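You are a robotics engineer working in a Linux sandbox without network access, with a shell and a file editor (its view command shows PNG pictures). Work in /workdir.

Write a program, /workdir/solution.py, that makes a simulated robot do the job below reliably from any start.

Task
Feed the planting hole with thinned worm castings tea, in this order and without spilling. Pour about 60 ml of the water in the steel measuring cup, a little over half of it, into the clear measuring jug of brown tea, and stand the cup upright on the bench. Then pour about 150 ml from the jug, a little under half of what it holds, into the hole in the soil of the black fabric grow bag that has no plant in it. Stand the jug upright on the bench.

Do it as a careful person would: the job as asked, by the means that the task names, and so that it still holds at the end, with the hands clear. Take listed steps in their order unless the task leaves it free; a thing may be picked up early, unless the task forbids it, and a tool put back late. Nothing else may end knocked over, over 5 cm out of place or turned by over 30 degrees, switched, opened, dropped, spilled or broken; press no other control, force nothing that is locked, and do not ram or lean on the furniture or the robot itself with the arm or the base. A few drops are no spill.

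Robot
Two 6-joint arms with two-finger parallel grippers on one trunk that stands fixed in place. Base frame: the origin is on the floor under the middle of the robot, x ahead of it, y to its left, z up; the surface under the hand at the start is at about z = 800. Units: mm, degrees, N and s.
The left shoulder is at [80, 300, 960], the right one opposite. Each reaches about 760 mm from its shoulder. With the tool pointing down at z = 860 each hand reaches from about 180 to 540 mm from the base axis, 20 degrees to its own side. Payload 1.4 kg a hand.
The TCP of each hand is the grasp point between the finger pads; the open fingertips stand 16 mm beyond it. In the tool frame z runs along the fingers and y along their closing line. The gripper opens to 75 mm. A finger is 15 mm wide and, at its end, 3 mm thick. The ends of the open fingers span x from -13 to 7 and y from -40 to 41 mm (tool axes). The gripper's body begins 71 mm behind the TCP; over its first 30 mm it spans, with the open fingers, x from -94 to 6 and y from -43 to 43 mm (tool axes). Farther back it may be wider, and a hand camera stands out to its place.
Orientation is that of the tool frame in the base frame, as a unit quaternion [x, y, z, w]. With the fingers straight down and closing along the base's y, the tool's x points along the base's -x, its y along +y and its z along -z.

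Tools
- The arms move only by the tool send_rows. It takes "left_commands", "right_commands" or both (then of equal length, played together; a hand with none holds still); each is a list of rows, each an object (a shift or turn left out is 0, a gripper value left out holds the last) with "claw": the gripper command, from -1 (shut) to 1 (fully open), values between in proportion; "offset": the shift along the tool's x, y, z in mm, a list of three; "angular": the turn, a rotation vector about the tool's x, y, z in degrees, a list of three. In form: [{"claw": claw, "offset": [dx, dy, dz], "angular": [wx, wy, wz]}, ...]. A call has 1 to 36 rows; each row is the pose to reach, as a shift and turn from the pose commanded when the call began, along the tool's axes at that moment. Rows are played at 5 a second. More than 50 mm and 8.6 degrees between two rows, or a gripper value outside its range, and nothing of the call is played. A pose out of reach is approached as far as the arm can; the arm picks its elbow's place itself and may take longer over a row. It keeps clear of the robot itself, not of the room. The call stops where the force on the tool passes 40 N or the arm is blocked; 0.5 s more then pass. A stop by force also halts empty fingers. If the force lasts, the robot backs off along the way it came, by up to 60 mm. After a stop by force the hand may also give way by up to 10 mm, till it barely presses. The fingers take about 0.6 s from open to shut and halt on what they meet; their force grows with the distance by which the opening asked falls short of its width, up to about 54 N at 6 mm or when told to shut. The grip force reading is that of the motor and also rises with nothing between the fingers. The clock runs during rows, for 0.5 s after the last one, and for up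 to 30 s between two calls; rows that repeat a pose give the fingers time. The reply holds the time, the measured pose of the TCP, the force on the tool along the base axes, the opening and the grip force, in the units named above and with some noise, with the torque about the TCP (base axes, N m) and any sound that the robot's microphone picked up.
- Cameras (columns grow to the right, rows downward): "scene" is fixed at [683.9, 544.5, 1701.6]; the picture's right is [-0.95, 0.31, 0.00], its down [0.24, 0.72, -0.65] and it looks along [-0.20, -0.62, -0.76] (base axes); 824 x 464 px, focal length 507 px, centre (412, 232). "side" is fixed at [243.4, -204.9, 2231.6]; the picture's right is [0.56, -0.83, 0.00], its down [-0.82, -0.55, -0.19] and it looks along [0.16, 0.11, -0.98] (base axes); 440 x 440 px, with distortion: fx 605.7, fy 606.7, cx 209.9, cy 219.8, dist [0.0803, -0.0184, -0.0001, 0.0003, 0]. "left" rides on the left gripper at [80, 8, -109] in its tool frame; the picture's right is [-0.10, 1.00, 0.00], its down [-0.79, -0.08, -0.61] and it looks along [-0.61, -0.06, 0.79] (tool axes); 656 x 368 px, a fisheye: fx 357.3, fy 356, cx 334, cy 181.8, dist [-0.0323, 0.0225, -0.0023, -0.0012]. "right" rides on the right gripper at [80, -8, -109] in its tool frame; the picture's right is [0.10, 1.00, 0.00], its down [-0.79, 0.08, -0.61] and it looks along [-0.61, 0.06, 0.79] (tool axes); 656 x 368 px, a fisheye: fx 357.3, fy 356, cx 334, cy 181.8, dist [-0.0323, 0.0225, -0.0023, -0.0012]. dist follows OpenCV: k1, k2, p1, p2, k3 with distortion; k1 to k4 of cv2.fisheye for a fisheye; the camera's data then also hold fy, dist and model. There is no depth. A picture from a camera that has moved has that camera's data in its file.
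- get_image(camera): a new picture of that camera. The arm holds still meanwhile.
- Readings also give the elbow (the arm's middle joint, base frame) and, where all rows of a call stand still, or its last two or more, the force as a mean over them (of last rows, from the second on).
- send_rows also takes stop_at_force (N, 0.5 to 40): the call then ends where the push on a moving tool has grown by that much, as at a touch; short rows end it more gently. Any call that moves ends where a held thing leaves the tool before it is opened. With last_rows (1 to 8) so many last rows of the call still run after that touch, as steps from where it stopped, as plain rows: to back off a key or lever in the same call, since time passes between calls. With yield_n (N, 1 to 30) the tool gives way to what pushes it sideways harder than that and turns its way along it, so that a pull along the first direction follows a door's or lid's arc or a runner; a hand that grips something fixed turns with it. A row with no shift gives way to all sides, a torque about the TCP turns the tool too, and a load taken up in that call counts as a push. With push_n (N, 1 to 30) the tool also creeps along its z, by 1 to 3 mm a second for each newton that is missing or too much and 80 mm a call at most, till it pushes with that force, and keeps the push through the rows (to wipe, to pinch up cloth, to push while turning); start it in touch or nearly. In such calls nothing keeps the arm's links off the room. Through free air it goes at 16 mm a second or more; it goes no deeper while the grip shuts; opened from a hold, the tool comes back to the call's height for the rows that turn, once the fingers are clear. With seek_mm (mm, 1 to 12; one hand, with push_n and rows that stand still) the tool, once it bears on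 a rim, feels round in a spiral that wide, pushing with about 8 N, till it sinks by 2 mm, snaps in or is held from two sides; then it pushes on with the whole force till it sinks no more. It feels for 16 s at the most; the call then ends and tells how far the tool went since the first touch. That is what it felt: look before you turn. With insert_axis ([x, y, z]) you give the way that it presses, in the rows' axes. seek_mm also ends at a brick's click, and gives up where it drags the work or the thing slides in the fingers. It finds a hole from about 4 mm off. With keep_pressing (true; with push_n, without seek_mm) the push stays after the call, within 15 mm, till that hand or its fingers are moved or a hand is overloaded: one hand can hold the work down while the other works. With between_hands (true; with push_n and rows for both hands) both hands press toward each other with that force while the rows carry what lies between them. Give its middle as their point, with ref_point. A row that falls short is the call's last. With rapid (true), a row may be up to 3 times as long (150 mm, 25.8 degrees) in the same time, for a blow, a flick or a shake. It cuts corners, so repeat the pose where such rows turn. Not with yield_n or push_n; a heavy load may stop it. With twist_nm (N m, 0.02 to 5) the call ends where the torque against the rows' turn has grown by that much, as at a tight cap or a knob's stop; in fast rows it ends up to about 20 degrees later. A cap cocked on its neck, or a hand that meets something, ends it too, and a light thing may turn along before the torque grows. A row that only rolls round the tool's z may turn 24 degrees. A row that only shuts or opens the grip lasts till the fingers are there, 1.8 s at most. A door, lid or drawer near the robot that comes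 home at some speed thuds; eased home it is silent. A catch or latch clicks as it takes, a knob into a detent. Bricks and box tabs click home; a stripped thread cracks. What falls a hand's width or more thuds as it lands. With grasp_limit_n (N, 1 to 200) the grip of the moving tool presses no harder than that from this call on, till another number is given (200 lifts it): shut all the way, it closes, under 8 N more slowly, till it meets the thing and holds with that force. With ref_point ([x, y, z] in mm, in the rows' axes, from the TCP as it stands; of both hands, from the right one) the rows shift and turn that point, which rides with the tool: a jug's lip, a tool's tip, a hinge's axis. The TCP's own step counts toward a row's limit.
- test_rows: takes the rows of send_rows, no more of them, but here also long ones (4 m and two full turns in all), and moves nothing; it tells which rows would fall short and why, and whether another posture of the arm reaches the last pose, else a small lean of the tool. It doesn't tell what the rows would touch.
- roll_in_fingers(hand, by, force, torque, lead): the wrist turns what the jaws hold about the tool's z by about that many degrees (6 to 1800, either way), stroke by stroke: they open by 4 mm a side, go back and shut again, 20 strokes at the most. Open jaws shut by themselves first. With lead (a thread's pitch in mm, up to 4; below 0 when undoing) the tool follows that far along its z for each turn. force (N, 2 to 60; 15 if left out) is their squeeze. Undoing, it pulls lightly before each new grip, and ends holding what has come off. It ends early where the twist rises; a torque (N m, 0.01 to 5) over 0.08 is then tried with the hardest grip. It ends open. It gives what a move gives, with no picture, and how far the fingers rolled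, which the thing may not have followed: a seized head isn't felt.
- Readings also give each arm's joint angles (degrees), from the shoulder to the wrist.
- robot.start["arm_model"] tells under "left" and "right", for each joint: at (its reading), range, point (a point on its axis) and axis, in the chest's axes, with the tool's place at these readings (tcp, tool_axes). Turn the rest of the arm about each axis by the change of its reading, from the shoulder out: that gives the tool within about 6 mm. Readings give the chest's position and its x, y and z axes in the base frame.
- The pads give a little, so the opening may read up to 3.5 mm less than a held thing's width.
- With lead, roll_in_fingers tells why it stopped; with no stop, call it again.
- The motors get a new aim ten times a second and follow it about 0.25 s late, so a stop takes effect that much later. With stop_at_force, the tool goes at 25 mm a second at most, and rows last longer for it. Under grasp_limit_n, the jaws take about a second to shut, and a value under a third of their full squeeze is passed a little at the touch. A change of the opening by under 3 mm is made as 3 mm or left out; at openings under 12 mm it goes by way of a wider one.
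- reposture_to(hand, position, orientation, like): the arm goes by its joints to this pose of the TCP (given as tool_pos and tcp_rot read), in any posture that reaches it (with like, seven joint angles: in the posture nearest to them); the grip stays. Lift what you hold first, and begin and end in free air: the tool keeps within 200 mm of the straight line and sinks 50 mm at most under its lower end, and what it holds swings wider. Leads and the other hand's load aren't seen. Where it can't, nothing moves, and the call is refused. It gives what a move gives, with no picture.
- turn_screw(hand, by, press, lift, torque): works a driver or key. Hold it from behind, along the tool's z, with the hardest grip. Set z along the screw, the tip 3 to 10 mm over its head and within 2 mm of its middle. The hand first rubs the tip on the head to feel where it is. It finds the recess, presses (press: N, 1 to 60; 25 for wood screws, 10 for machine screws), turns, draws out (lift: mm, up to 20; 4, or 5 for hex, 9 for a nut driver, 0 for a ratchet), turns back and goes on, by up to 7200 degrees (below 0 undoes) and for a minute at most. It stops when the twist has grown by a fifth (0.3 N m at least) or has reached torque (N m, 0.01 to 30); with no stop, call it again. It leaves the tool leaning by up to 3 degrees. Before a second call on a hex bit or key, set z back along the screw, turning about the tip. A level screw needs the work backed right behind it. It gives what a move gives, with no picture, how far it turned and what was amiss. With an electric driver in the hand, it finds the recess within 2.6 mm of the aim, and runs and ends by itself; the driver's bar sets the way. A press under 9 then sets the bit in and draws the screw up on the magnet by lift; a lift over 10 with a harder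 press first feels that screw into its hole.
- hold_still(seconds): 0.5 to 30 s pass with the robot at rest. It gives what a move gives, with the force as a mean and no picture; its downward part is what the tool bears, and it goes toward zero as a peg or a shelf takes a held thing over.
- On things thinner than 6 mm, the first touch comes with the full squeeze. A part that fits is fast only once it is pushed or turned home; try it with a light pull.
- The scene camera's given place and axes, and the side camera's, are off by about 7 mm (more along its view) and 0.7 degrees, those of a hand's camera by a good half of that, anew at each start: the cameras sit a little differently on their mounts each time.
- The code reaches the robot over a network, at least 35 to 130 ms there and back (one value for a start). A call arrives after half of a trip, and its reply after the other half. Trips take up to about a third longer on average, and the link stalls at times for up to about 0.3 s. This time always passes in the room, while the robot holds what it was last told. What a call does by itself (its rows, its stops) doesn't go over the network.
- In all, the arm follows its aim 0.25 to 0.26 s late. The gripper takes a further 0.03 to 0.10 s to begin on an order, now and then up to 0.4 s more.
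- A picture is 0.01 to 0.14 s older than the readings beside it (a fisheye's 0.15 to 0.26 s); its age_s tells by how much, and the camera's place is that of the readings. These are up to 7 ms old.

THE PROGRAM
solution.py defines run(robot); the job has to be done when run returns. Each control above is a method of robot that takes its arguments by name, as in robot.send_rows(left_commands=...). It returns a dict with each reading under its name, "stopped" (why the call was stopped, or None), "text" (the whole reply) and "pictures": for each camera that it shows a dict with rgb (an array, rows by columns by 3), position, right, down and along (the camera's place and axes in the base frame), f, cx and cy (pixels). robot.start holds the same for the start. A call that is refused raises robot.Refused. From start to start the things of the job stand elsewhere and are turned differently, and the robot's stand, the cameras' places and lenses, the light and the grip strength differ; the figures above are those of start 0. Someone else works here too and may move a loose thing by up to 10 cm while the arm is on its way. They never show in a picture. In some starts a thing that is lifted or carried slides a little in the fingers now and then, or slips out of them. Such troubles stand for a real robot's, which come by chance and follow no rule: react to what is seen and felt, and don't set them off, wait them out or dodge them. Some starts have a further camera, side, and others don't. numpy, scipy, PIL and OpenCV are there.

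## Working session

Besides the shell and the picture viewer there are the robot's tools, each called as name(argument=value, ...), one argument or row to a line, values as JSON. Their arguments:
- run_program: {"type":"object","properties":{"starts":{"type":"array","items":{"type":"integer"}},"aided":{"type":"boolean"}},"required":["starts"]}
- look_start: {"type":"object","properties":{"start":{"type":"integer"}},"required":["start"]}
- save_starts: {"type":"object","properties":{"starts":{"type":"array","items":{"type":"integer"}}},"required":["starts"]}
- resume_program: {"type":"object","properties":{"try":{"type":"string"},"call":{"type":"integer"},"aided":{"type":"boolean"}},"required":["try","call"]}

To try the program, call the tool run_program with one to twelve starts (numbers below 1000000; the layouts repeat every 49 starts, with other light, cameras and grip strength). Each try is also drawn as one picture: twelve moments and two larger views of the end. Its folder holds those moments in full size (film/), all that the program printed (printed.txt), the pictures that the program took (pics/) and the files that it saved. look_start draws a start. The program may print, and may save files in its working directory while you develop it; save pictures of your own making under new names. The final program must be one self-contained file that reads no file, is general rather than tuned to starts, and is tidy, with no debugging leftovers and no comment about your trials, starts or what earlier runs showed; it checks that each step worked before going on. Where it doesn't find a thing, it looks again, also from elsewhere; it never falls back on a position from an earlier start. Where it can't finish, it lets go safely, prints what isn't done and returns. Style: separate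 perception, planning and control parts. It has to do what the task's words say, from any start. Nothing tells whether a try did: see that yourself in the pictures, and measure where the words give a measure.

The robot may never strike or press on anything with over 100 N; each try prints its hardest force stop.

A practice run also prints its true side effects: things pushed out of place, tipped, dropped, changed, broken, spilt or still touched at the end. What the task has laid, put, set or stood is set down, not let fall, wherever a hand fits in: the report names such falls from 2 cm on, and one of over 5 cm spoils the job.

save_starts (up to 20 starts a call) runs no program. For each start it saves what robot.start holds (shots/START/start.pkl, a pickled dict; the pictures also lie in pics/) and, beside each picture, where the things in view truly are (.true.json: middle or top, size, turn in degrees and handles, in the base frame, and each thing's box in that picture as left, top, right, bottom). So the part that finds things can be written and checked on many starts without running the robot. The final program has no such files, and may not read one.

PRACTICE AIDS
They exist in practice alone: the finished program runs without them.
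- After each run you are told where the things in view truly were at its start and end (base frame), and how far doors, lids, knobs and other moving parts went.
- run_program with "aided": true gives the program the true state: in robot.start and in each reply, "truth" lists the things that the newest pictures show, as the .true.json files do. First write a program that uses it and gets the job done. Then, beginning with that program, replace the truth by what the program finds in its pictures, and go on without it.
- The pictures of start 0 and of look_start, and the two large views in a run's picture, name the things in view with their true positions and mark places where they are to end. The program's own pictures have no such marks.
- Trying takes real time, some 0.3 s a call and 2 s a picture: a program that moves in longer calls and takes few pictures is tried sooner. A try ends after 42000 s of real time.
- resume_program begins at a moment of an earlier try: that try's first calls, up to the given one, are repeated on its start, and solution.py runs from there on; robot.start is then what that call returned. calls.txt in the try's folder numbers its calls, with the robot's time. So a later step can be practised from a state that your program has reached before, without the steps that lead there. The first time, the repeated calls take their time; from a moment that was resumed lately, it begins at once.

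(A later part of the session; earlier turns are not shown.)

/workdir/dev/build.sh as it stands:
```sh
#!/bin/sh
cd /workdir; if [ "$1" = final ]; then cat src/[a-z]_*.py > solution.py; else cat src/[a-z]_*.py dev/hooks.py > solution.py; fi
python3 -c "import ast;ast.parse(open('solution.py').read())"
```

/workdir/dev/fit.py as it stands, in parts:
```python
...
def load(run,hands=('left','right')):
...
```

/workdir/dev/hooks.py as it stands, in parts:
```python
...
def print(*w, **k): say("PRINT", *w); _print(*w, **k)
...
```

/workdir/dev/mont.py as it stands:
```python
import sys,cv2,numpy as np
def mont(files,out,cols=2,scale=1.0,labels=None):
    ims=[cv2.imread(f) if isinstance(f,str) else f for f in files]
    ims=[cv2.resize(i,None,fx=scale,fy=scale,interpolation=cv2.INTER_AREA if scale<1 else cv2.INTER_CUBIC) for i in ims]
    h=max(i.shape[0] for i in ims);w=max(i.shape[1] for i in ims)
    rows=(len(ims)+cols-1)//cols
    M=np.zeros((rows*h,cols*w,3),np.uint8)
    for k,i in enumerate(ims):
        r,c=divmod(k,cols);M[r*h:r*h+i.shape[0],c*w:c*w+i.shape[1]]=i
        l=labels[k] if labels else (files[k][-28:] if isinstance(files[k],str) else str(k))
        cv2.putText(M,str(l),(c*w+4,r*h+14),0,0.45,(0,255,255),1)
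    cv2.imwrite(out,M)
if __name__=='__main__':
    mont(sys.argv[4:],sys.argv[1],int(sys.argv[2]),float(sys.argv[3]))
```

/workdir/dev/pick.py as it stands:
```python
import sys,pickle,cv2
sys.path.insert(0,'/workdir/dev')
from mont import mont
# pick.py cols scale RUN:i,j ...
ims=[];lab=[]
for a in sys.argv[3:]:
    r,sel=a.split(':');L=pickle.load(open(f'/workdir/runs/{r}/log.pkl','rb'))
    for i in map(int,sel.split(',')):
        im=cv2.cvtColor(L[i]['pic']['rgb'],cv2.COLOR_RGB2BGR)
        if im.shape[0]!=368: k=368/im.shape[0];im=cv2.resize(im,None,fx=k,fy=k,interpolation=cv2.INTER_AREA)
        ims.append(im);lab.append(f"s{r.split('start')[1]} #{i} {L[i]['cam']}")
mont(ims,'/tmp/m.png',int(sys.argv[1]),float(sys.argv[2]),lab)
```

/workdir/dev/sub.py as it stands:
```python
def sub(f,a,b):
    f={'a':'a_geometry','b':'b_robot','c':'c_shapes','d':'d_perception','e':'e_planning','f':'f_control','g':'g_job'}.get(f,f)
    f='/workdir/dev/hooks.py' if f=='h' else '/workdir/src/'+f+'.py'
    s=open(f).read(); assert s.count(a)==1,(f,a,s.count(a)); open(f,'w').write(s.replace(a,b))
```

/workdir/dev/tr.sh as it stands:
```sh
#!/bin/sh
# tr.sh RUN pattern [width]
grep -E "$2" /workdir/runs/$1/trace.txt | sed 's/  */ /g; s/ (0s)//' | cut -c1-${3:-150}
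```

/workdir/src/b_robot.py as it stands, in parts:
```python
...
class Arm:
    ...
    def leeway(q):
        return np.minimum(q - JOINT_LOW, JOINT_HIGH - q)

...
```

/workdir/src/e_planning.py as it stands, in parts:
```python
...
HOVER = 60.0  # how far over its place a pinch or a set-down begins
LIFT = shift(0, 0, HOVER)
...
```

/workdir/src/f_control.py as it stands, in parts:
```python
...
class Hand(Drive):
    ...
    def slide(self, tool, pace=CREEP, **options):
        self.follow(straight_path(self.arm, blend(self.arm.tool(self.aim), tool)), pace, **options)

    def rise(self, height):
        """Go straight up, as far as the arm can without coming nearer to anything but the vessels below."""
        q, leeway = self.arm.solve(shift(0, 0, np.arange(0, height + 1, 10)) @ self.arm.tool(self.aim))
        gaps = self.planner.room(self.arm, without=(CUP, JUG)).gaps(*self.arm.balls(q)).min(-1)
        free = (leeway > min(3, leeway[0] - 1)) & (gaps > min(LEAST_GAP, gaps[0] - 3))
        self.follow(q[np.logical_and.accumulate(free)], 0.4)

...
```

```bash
            if not (self.attempt(step) or any(self.attempt(self.recover, step) for _ in range(MOST_ATTEMPTS))):
                any(self.attempt(self.free_hands) for _ in range(3))
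                print("Not done:", "; ".join(words for words, _ in steps) + ".")
                break
            steps.pop(0)
        self.attempt(self.right.park, self.left.park)
        print(f"Water added: {self.water.done:.0f} ml. Tea poured: {self.tea.done:.0f} ml.")


def run(robot):
    Job(robot).do()
E
cat > /tmp/ed.py <<'E'
import sys; sys.path.insert(0,'/workdir/dev')
from sub import sub
sub('a','''def polar(radius''','''def apart(a, b):
    """The distance over the ground between two poses."""
    return length(a[..., :2, 3] - b[..., :2, 3])


def polar(radius''')
sub('d','def __init__(self, name, data, arm=None, reading=np.eye(4)):','def __init__(self, name, data, arm=None):')
sub('d','''        self.given = inverse(reading) @ pose_of(u @ v, data["position"])
''','''        self.given = pose_of(u @ v, data["position"])
''')
sub('d','''        if arm:
            self.bias =''','''        if arm:
            self.given = inverse(arm.tool(arm.q, bias=0)) @ self.given
            self.bias =''')
sub('d','''    def __init__(self, camera, rgb, q, centres, radii):
        self.camera, self.q = camera, q
''','''    def __init__(self, camera, rgb, centres, radii):
        self.camera, self.q = camera, camera.arm and camera.arm.q
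''')
sub('d','''GOOD_MERIT = 0.42
''','''GOOD_MERIT = 0.42
MOVED = 12.0  # a thing that shows farther than this from where it was has been moved
''')
sub('e','def framing(self, targets, distance, elevation):','def framing(self, targets, distance=(0, 1e4), elevation=(0, 90)):')
sub('e','views.framing(targets, (0, 1e4), (0, 90))','views.framing(targets)')
E
python3 /tmp/ed.py
python3 - <<'E'
s=open('/workdir/dev/hooks.py').read()
a=s.index('_snap = Job.snap')
head=s[:a].replace('''held = {h.held.shape.name: h for h in job.hands.values() if h.held}''','''held = {h.arm.held.shape.name: h.arm for h in (job.left, job.right) if h.arm.held}''')
head=head.replace('h.held.pose(h.arm.tool(h.arm.solve(rd, bias=0)[0])))) @ h.arm.tool(h.arm.solve(rd, bias=0)[0])','h.held.pose(h.tool(h.solve(rd, bias=0)[0])))) @ h.tool(h.solve(rd, bias=0)[0])')
tail='''_snap = Lookout.snap
def snap(self, name, reply=None):
    reply = reply or self.robot.get_image(camera=name)
    p = _snap(self, name, reply)
    p.index = len(LOG); arms = (self.left.arm, self.right.arm)
    LOG.append(dict(cam=name, tag=f"{STATE['t']:.0f}s", pic=dict(reply["pictures"][name]), q={a.side: a.q for a in arms},
                    opening={a.side: a.opening for a in arms}, pose=p.pose(), truth=dict(STATE["truth"])))
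    for a in arms:
        if a.held: LOG[-1].update(grip=a.held.grip, holder=a.side, tool=a.tool(a.q), **({"held": a.held.shape.name} if a.side == name else {}))
    return p
Lookout.snap = snap
def note(*w):
    job = STATE["job"]
    for h in (job.left, job.right):
        if h.arm.held:
            if STATE["truth"]: job.lookout.snap(h.side); job.scene.pictures.pop()
            w += (f"pic {len(LOG) - 1} open {h.arm.opening}", tr(h.arm.held.shape, h.arm.held.pose(h.tool)))
    say(*w)
def before(cls, name, g):
    f = getattr(cls, name)
    def h(self, *a, **k):
        g(self, *a); return f(self, *a, **k)
    setattr(cls, name, h)
before(Hand, "tip", lambda s, pour, end, rate, *a: rate == 10 and note("pouring", float(s.tilt)))
before(Hand, "dose", lambda s, pour, d: note("go", *map(float, d.next_go()), pour.spot, pour.heading))
before(Hand, "let_go", lambda s: note("down"))
_look_for = Scene.look_for
def look_for(self, p, sh):
    old = self.things.get(sh); r = _look_for(self, p, sh)
    say("  pic", p.index, p.camera.name, sh.name, "MISS" if not r else ("NEW " if self.things[sh] is not old else "") + thing_text(self, sh)); return r
Scene.look_for = look_for
_orient = Scene.orient
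def orient(self, sh):
    r = _orient(self, sh); key = (sh.name, len(self.sightings_of(sh)), self.things[sh].yaw)
    if STATE.get(sh.name) != key: say("orient", *key, f"margin {r:.2f}")
    STATE[sh.name] = key; return r
Scene.orient = orient
_trace = trace
def trace(*a, **k):
    r = _trace(*a, **k); STATE.setdefault("traced", []).append(r); return r
before(Scene, "gauge", lambda *a: STATE.update(traced=[]))
def gauge_text(s, r, p, *a):
    m, g = max(STATE["traced"], key=lambda x: x[0])
    return f"pic {p.index} {'ok' if r else 'BAD'} merit {m:.2f} vis {g.visible:.2f} size {g.size:.0f} {tea_volume(g.thing.top.value[0]):.1f} ml {g.thing.stand.value[:3] - a[0][:3]}"
traced(Scene, "gauge", gauge_text)
traced(Dosing, "record", lambda s, r, *a: f"{s.shape.name} done {s.done:.1f} lag {s.lag or 0:.1f}")
_close_fit = close_fit
def close_fit(p, sh, pose, *a):
    m, f = _close_fit(p, sh, pose, *a); say("close_fit", sh.name, "pic", p.index, f"{m:.2f}", (f - pose)[:3, 3], f"{angle_between(f, pose):.0f}"); return m, f
traced(Drive, "grip", lambda s, r, *a: f"{s.side} {s.arm.opening} {tr(CUP) or ''} {tr(JUG) or ''}")
traced(Job, "take", lambda s, r, h, sh, *a: note("lifted") or f"grip az {bearing(h.arm.held.grip[:3, 3]):.0f} lean {180 - tilt_of(h.arm.held.grip):.0f} q {h.arm.q}")
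traced(Hand, "set_down", lambda s, r, p: f"{p[:2, 3]} yaw {bearing(p[:3, 0]):.0f}")
traced(Planner, "jug_route", lambda s, r, *a: f"{r[0][:2, 3]} yaw {bearing(r[0][:3, 0]):.0f} carry {r[2] is not None}")
_plan_path = plan_path
def plan_path(arm, a, b, room, held=None):
    r = _plan_path(arm, a, b, room, held)
    if r is None: say("  NO PATH", arm.side, a, b)
    return r
before(Job, "do", lambda s: STATE.update(job=s))
_print = print
def print(*w, **k): say("PRINT", *w); _print(*w, **k)
_run = run
def run(robot):
    try: _run(Spy(robot))
    except BaseException: say(traceback.format_exc()); _print(traceback.format_exc().splitlines()[-1])
    finally:
        _print(*[l[:130] for l in OUT if "** MOVED" in l or "!!" in l][:3], f"slides {sum('SLID' in l for l in OUT)}", sep="\\n")
        open("trace.txt", "w").write("\\n".join(OUT)); pickle.dump(LOG, open("log.pkl", "wb"))
'''
open('/workdir/dev/hooks.py','w').write(head+tail)
s=open('/workdir/dev/data.py').read()
s=s.replace("""    cams={n:Camera(n,d,arms.get(n),read_pose(st,n) if n in arms else np.eye(4)) for n,d in st['pictures'].items()}""","""    for h in arms: arms[h].q=arms[h].solve(read_pose(st,h),0)[0]
    cams={n:Camera(n,d,arms.get(n)) for n,d in st['pictures'].items()}""")
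s=s.replace("""    return Picture(cams[name],d['rgb'],qs.get(name),""","""    for h in arms: arms[h].q=qs[h]
    return Picture(cams[name],d['rgb'],""")
s=s.replace("""        if n not in cams: cams[n]=Camera(n,e['pic'],arms.get(n),arms[n].tool(e['q'][n]) if n in arms else np.eye(4))""","""        for h in arms: arms[h].q=e['q'][h]
        if n not in cams: cams[n]=Camera(n,e['pic'],arms.get(n))""")
s=s.replace("e['pic']['rgb'],e['q'].get(n),","e['pic']['rgb'],")
open('/workdir/dev/data.py','w').write(s)
E
dev/build.sh && python3 -m pyflakes solution.py 2>&1 | head; python3 -c "import solution"
```

```text
python3.13: No module named pyflakes
```

```bash
cd /workdir && cat > /tmp/ed.py <<'E'
import sys; sys.path.insert(0,'/workdir/dev')
from sub import sub
sub('f','''        self.rise(HOVER)

''','''        self.slide(LIFT @ self.tool, 0.4)

''')
sub('f','leeway > min(3, leeway[0] - 1)','leeway > min(1, leeway[0] - 1)')
E
python3 /tmp/ed.py && dev/build.sh
```

```text
(no output)
```

run_program(
  starts=[0,3,6,7,8,9,10,11],
  aided=true,
)

```text
start 0: the program ran to its end; ended at 551 s after 236 calls; force stops 0; side effects: none; picture: runs/016_start0/film.png
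truly, at the start (base frame, mm): measuring cup middle [426.0, -239.0, 826.0], turned 121.0 degrees; measuring jug middle [655.0, -226.0, 872.0], turned -83.0 degrees; potting bench top [860.0, -90.0, 800.0], turned -90.0 degrees; open grow bag middle [600.0, 171.0, 877.0], turned -90.0 degrees; grow bag rim middle [600.0, 170.0, 993.0]; potting scoop middle [735.0, -570.0, 821.0], turned -28.0 degrees
truly, at the end (base frame, mm): measuring cup middle [468.0, -356.0, 826.0], turned 104.0 degrees; measuring jug middle [485.0, -144.0, 872.0], turned -109.0 degrees; potting bench top [860.0, -90.0, 800.0], turned -90.0 degrees; open grow bag middle [600.0, 170.0, 877.0], turned -90.0 degrees; grow bag rim middle [600.0, 170.0, 993.0]
Water added: 58 ml. Tea poured: 141 ml.
 135.9 ** MOVED measuring cup [426.0, -239.0, 826.0] 121.0 -> [421.0, -243.0, 827.0] 126.0 tilt 1 tcp [261.6, 337.4, 1193.7] [483.
slides 0

start 3: the program ran to its end; ended at 584 s after 260 calls; force stops 0; side effects: none; picture: runs/016_start3/film.png
truly, at the start (base frame, mm): measuring cup middle [370.0, -102.0, 826.0], turned 159.0 degrees; measuring jug middle [575.0, -48.0, 872.0], turned -163.0 degrees; potting bench top [810.0, -40.0, 800.0], turned -90.0 degrees; open grow bag middle [550.0, 221.0, 877.0], turned -90.0 degrees; grow bag rim middle [550.0, 220.0, 993.0]; potting scoop middle [685.0, -520.0, 821.0], turned -28.0 degrees; plant label middle [620.0, -665.0, 801.0], turned -75.0 degrees; mycorrhizae pouch middle [809.0, -122.0, 854.0], turned -121.0 degrees
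truly, at the end (base frame, mm): measuring cup middle [407.0, -176.0, 826.0], turned 147.0 degrees; measuring jug middle [549.0, -106.0, 872.0], turned -110.0 degrees; potting bench top [810.0, -40.0, 800.0], turned -90.0 degrees; open grow bag middle [550.0, 220.0, 877.0], turned -90.0 degrees; grow bag rim middle [549.0, 220.0, 993.0]
Water added: 58 ml. Tea poured: 214 ml.
 266.9 ** MOVED measuring cup [409.0, -179.0, 835.0] 147.0 -> [407.0, -176.0, 826.0] 147.0 tilt 0 tcp [262.2, 335.0, 1192.0] [410.
slides 2

start 6: the program ran to its end; ended at 744 s after 318 calls; force stops 0; side effects: none; picture: runs/016_start6/film.png
truly, at the start (base frame, mm): measuring cup middle [423.0, -226.0, 826.0], turned -142.0 degrees; measuring jug middle [610.0, -165.0, 872.0], turned -90.0 degrees; potting bench top [810.0, -90.0, 800.0], turned -90.0 degrees; open grow bag middle [550.0, 171.0, 877.0], turned -90.0 degrees; grow bag rim middle [550.0, 170.0, 993.0]; potting scoop middle [685.0, -570.0, 821.0], turned -28.0 degrees; mycorrhizae pouch middle [809.0, -172.0, 854.0], turned -121.0 degrees
truly, at the end (base frame, mm): measuring cup middle [392.0, -302.0, 826.0], turned -144.0 degrees; measuring jug middle [473.0, -145.0, 872.0], turned -98.0 degrees; potting bench top [810.0, -90.0, 800.0], turned -90.0 degrees; open grow bag middle [550.0, 170.0, 877.0], turned -90.0 degrees; grow bag rim middle [549.0, 169.0, 993.0]
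Held up: the cup does not show where it was.
Held up: the jug is out of reach.
Water added: 59 ml. Tea poured: 152 ml.
 500.8 ** MOVED measuring jug [476.0, -152.0, 872.0] -87.0 -> [480.0, -157.0, 874.0] -95.0 tilt 3 tcp [188.2, 6.3, 1126.6] [446.8,
slides 0

start 7: the program ran to its end; ended at 588 s after 257 calls; force stops 0; side effects: none; picture: runs/016_start7/film.png
truly, at the start (base frame, mm): measuring cup middle [341.0, -123.0, 826.0], turned -135.0 degrees; measuring jug middle [558.0, -141.0, 872.0], turned -42.0 degrees; potting bench top [810.0, -40.0, 800.0], turned -90.0 degrees; open grow bag middle [550.0, 221.0, 877.0], turned -90.0 degrees; grow bag rim middle [550.0, 220.0, 993.0]; potting scoop middle [685.0, -520.0, 821.0], turned -28.0 degrees; plant label middle [620.0, -665.0, 801.0], turned -75.0 degrees; mycorrhizae pouch middle [809.0, -122.0, 854.0], turned -121.0 degrees
truly, at the end (base frame, mm): measuring cup middle [383.0, -197.0, 826.0], turned -151.0 degrees; measuring jug middle [524.0, -102.0, 872.0], turned -88.0 degrees; potting bench top [810.0, -40.0, 800.0], turned -90.0 degrees; open grow bag middle [550.0, 220.0, 877.0], turned -90.0 degrees; grow bag rim middle [549.0, 220.0, 993.0]
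Held up: the cup does not show where it was.
Water added: 56 ml. Tea poured: 151 ml.
 182.9 ** MOVED measuring cup [341.0, -123.0, 826.0] -135.0 -> [343.0, -117.0, 826.0] -145.0 tilt 1 tcp [260.6, 335.0, 1192.9] [37
 332.3 ** MOVED measuring jug [558.0, -141.0, 872.0] -42.0 -> [562.0, -140.0, 874.0] -49.0 tilt 3 tcp [275.2, 37.1, 1060.3] [552.9
slides 0

start 8: the program ran to its end; ended at 743 s after 325 calls; force stops 0; side effects: none; picture: runs/016_start8/film.png
truly, at the start (base frame, mm): measuring cup middle [335.0, -126.0, 826.0], turned -55.0 degrees; measuring jug middle [535.0, -104.0, 872.0], turned -97.0 degrees; potting bench top [760.0, -40.0, 800.0], turned -90.0 degrees; open grow bag middle [500.0, 221.0, 877.0], turned -90.0 degrees; potting scoop middle [635.0, -520.0, 821.0], turned -28.0 degrees; grow bag rim middle [500.0, 220.0, 993.0]; mycorrhizae pouch middle [759.0, -122.0, 854.0], turned -121.0 degrees; plant label middle [570.0, -665.0, 801.0], turned -75.0 degrees; pouch top middle [819.0, -157.0, 927.0]
truly, at the end (base frame, mm): measuring cup middle [354.0, -120.0, 826.0], turned -106.0 degrees; measuring jug middle [489.0, -166.0, 872.0], turned -142.0 degrees; potting bench top [760.0, -40.0, 800.0], turned -90.0 degrees; open grow bag middle [500.0, 220.0, 877.0], turned -90.0 degrees; grow bag rim middle [499.0, 220.0, 993.0]
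Held up: the tea's level could not be read.
Water added: 56 ml. Tea poured: 170 ml.
 458.8 ** MOVED measuring jug [495.0, -138.0, 881.0] -110.0 -> [494.0, -155.0, 872.0] -127.0 tilt 0 tcp [454.2, -155.3, 929.7] [26
 721.5 ** MOVED measuring jug [493.0, -158.0, 878.0] -133.0 -> [489.0, -166.0, 872.0] -142.0 tilt 0 tcp [448.1, -154.5, 923.5] [31
slides 5

start 9: the program ran to its end; ended at 595 s after 267 calls; force stops 0; side effects: none; picture: runs/016_start9/film.png
truly, at the start (base frame, mm): measuring cup middle [468.0, -73.0, 826.0], turned 107.0 degrees; measuring jug middle [610.0, -65.0, 872.0], turned -90.0 degrees; potting bench top [810.0, 10.0, 800.0], turned -90.0 degrees; open grow bag middle [550.0, 270.0, 877.0], turned -90.0 degrees; grow bag rim middle [550.0, 270.0, 993.0]; dry leaf middle [776.0, 389.0, 802.0], turned -48.0 degrees; plant label middle [620.0, -615.0, 801.0], turned -75.0 degrees
truly, at the end (base frame, mm): measuring cup middle [426.0, -98.0, 826.0], turned 103.0 degrees; measuring jug middle [538.0, -71.0, 872.0], turned -104.0 degrees; potting bench top [810.0, 10.0, 800.0], turned -90.0 degrees; open grow bag middle [550.0, 270.0, 877.0], turned -90.0 degrees; grow bag rim middle [549.0, 270.0, 993.0]
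Held up: the cup does not show where it was.
Water added: 56 ml. Tea poured: 154 ml.
slides 0

start 10: the program ran to its end; ended at 560 s after 248 calls; force stops 0; side effects: none; picture: runs/016_start10/film.png
truly, at the start (base frame, mm): measuring cup middle [356.0, -39.0, 826.0], turned -116.0 degrees; measuring jug middle [565.0, -94.0, 872.0], turned 95.0 degrees; potting bench top [760.0, 60.0, 800.0], turned -90.0 degrees; open grow bag middle [500.0, 321.0, 877.0], turned -90.0 degrees; potting scoop middle [635.0, -420.0, 821.0], turned -28.0 degrees; grow bag rim middle [500.0, 320.0, 993.0]; plant label middle [570.0, -565.0, 801.0], turned -75.0 degrees
truly, at the end (base frame, mm): measuring cup middle [372.0, -36.0, 826.0], turned -104.0 degrees; measuring jug middle [527.0, -22.0, 872.0], turned 64.0 degrees; potting bench top [760.0, 60.0, 800.0], turned -90.0 degrees; open grow bag middle [500.0, 320.0, 877.0], turned -90.0 degrees; grow bag rim middle [499.0, 320.0, 993.0]
Water added: 55 ml. Tea poured: 164 ml.
slides 0

start 11: the program ran to its end; ended at 604 s after 260 calls; force stops 0; side effects: none; picture: runs/016_start11/film.png
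truly, at the start (base frame, mm): measuring cup middle [375.0, -184.0, 826.0], turned -109.0 degrees; measuring jug middle [629.0, -170.0, 872.0], turned 72.0 degrees; potting bench top [860.0, -140.0, 800.0], turned -90.0 degrees; open grow bag middle [600.0, 121.0, 877.0], turned -90.0 degrees; grow bag rim middle [600.0, 120.0, 993.0]
truly, at the end (base frame, mm): measuring cup middle [462.0, -340.0, 826.0], turned -145.0 degrees; measuring jug middle [455.0, -144.0, 872.0], turned 48.0 degrees; potting bench top [860.0, -140.0, 800.0], turned -90.0 degrees; open grow bag middle [600.0, 120.0, 877.0], turned -90.0 degrees
Held up: the cup does not show where it was.
Water added: 56 ml. Tea poured: 147 ml.
slides 2
```

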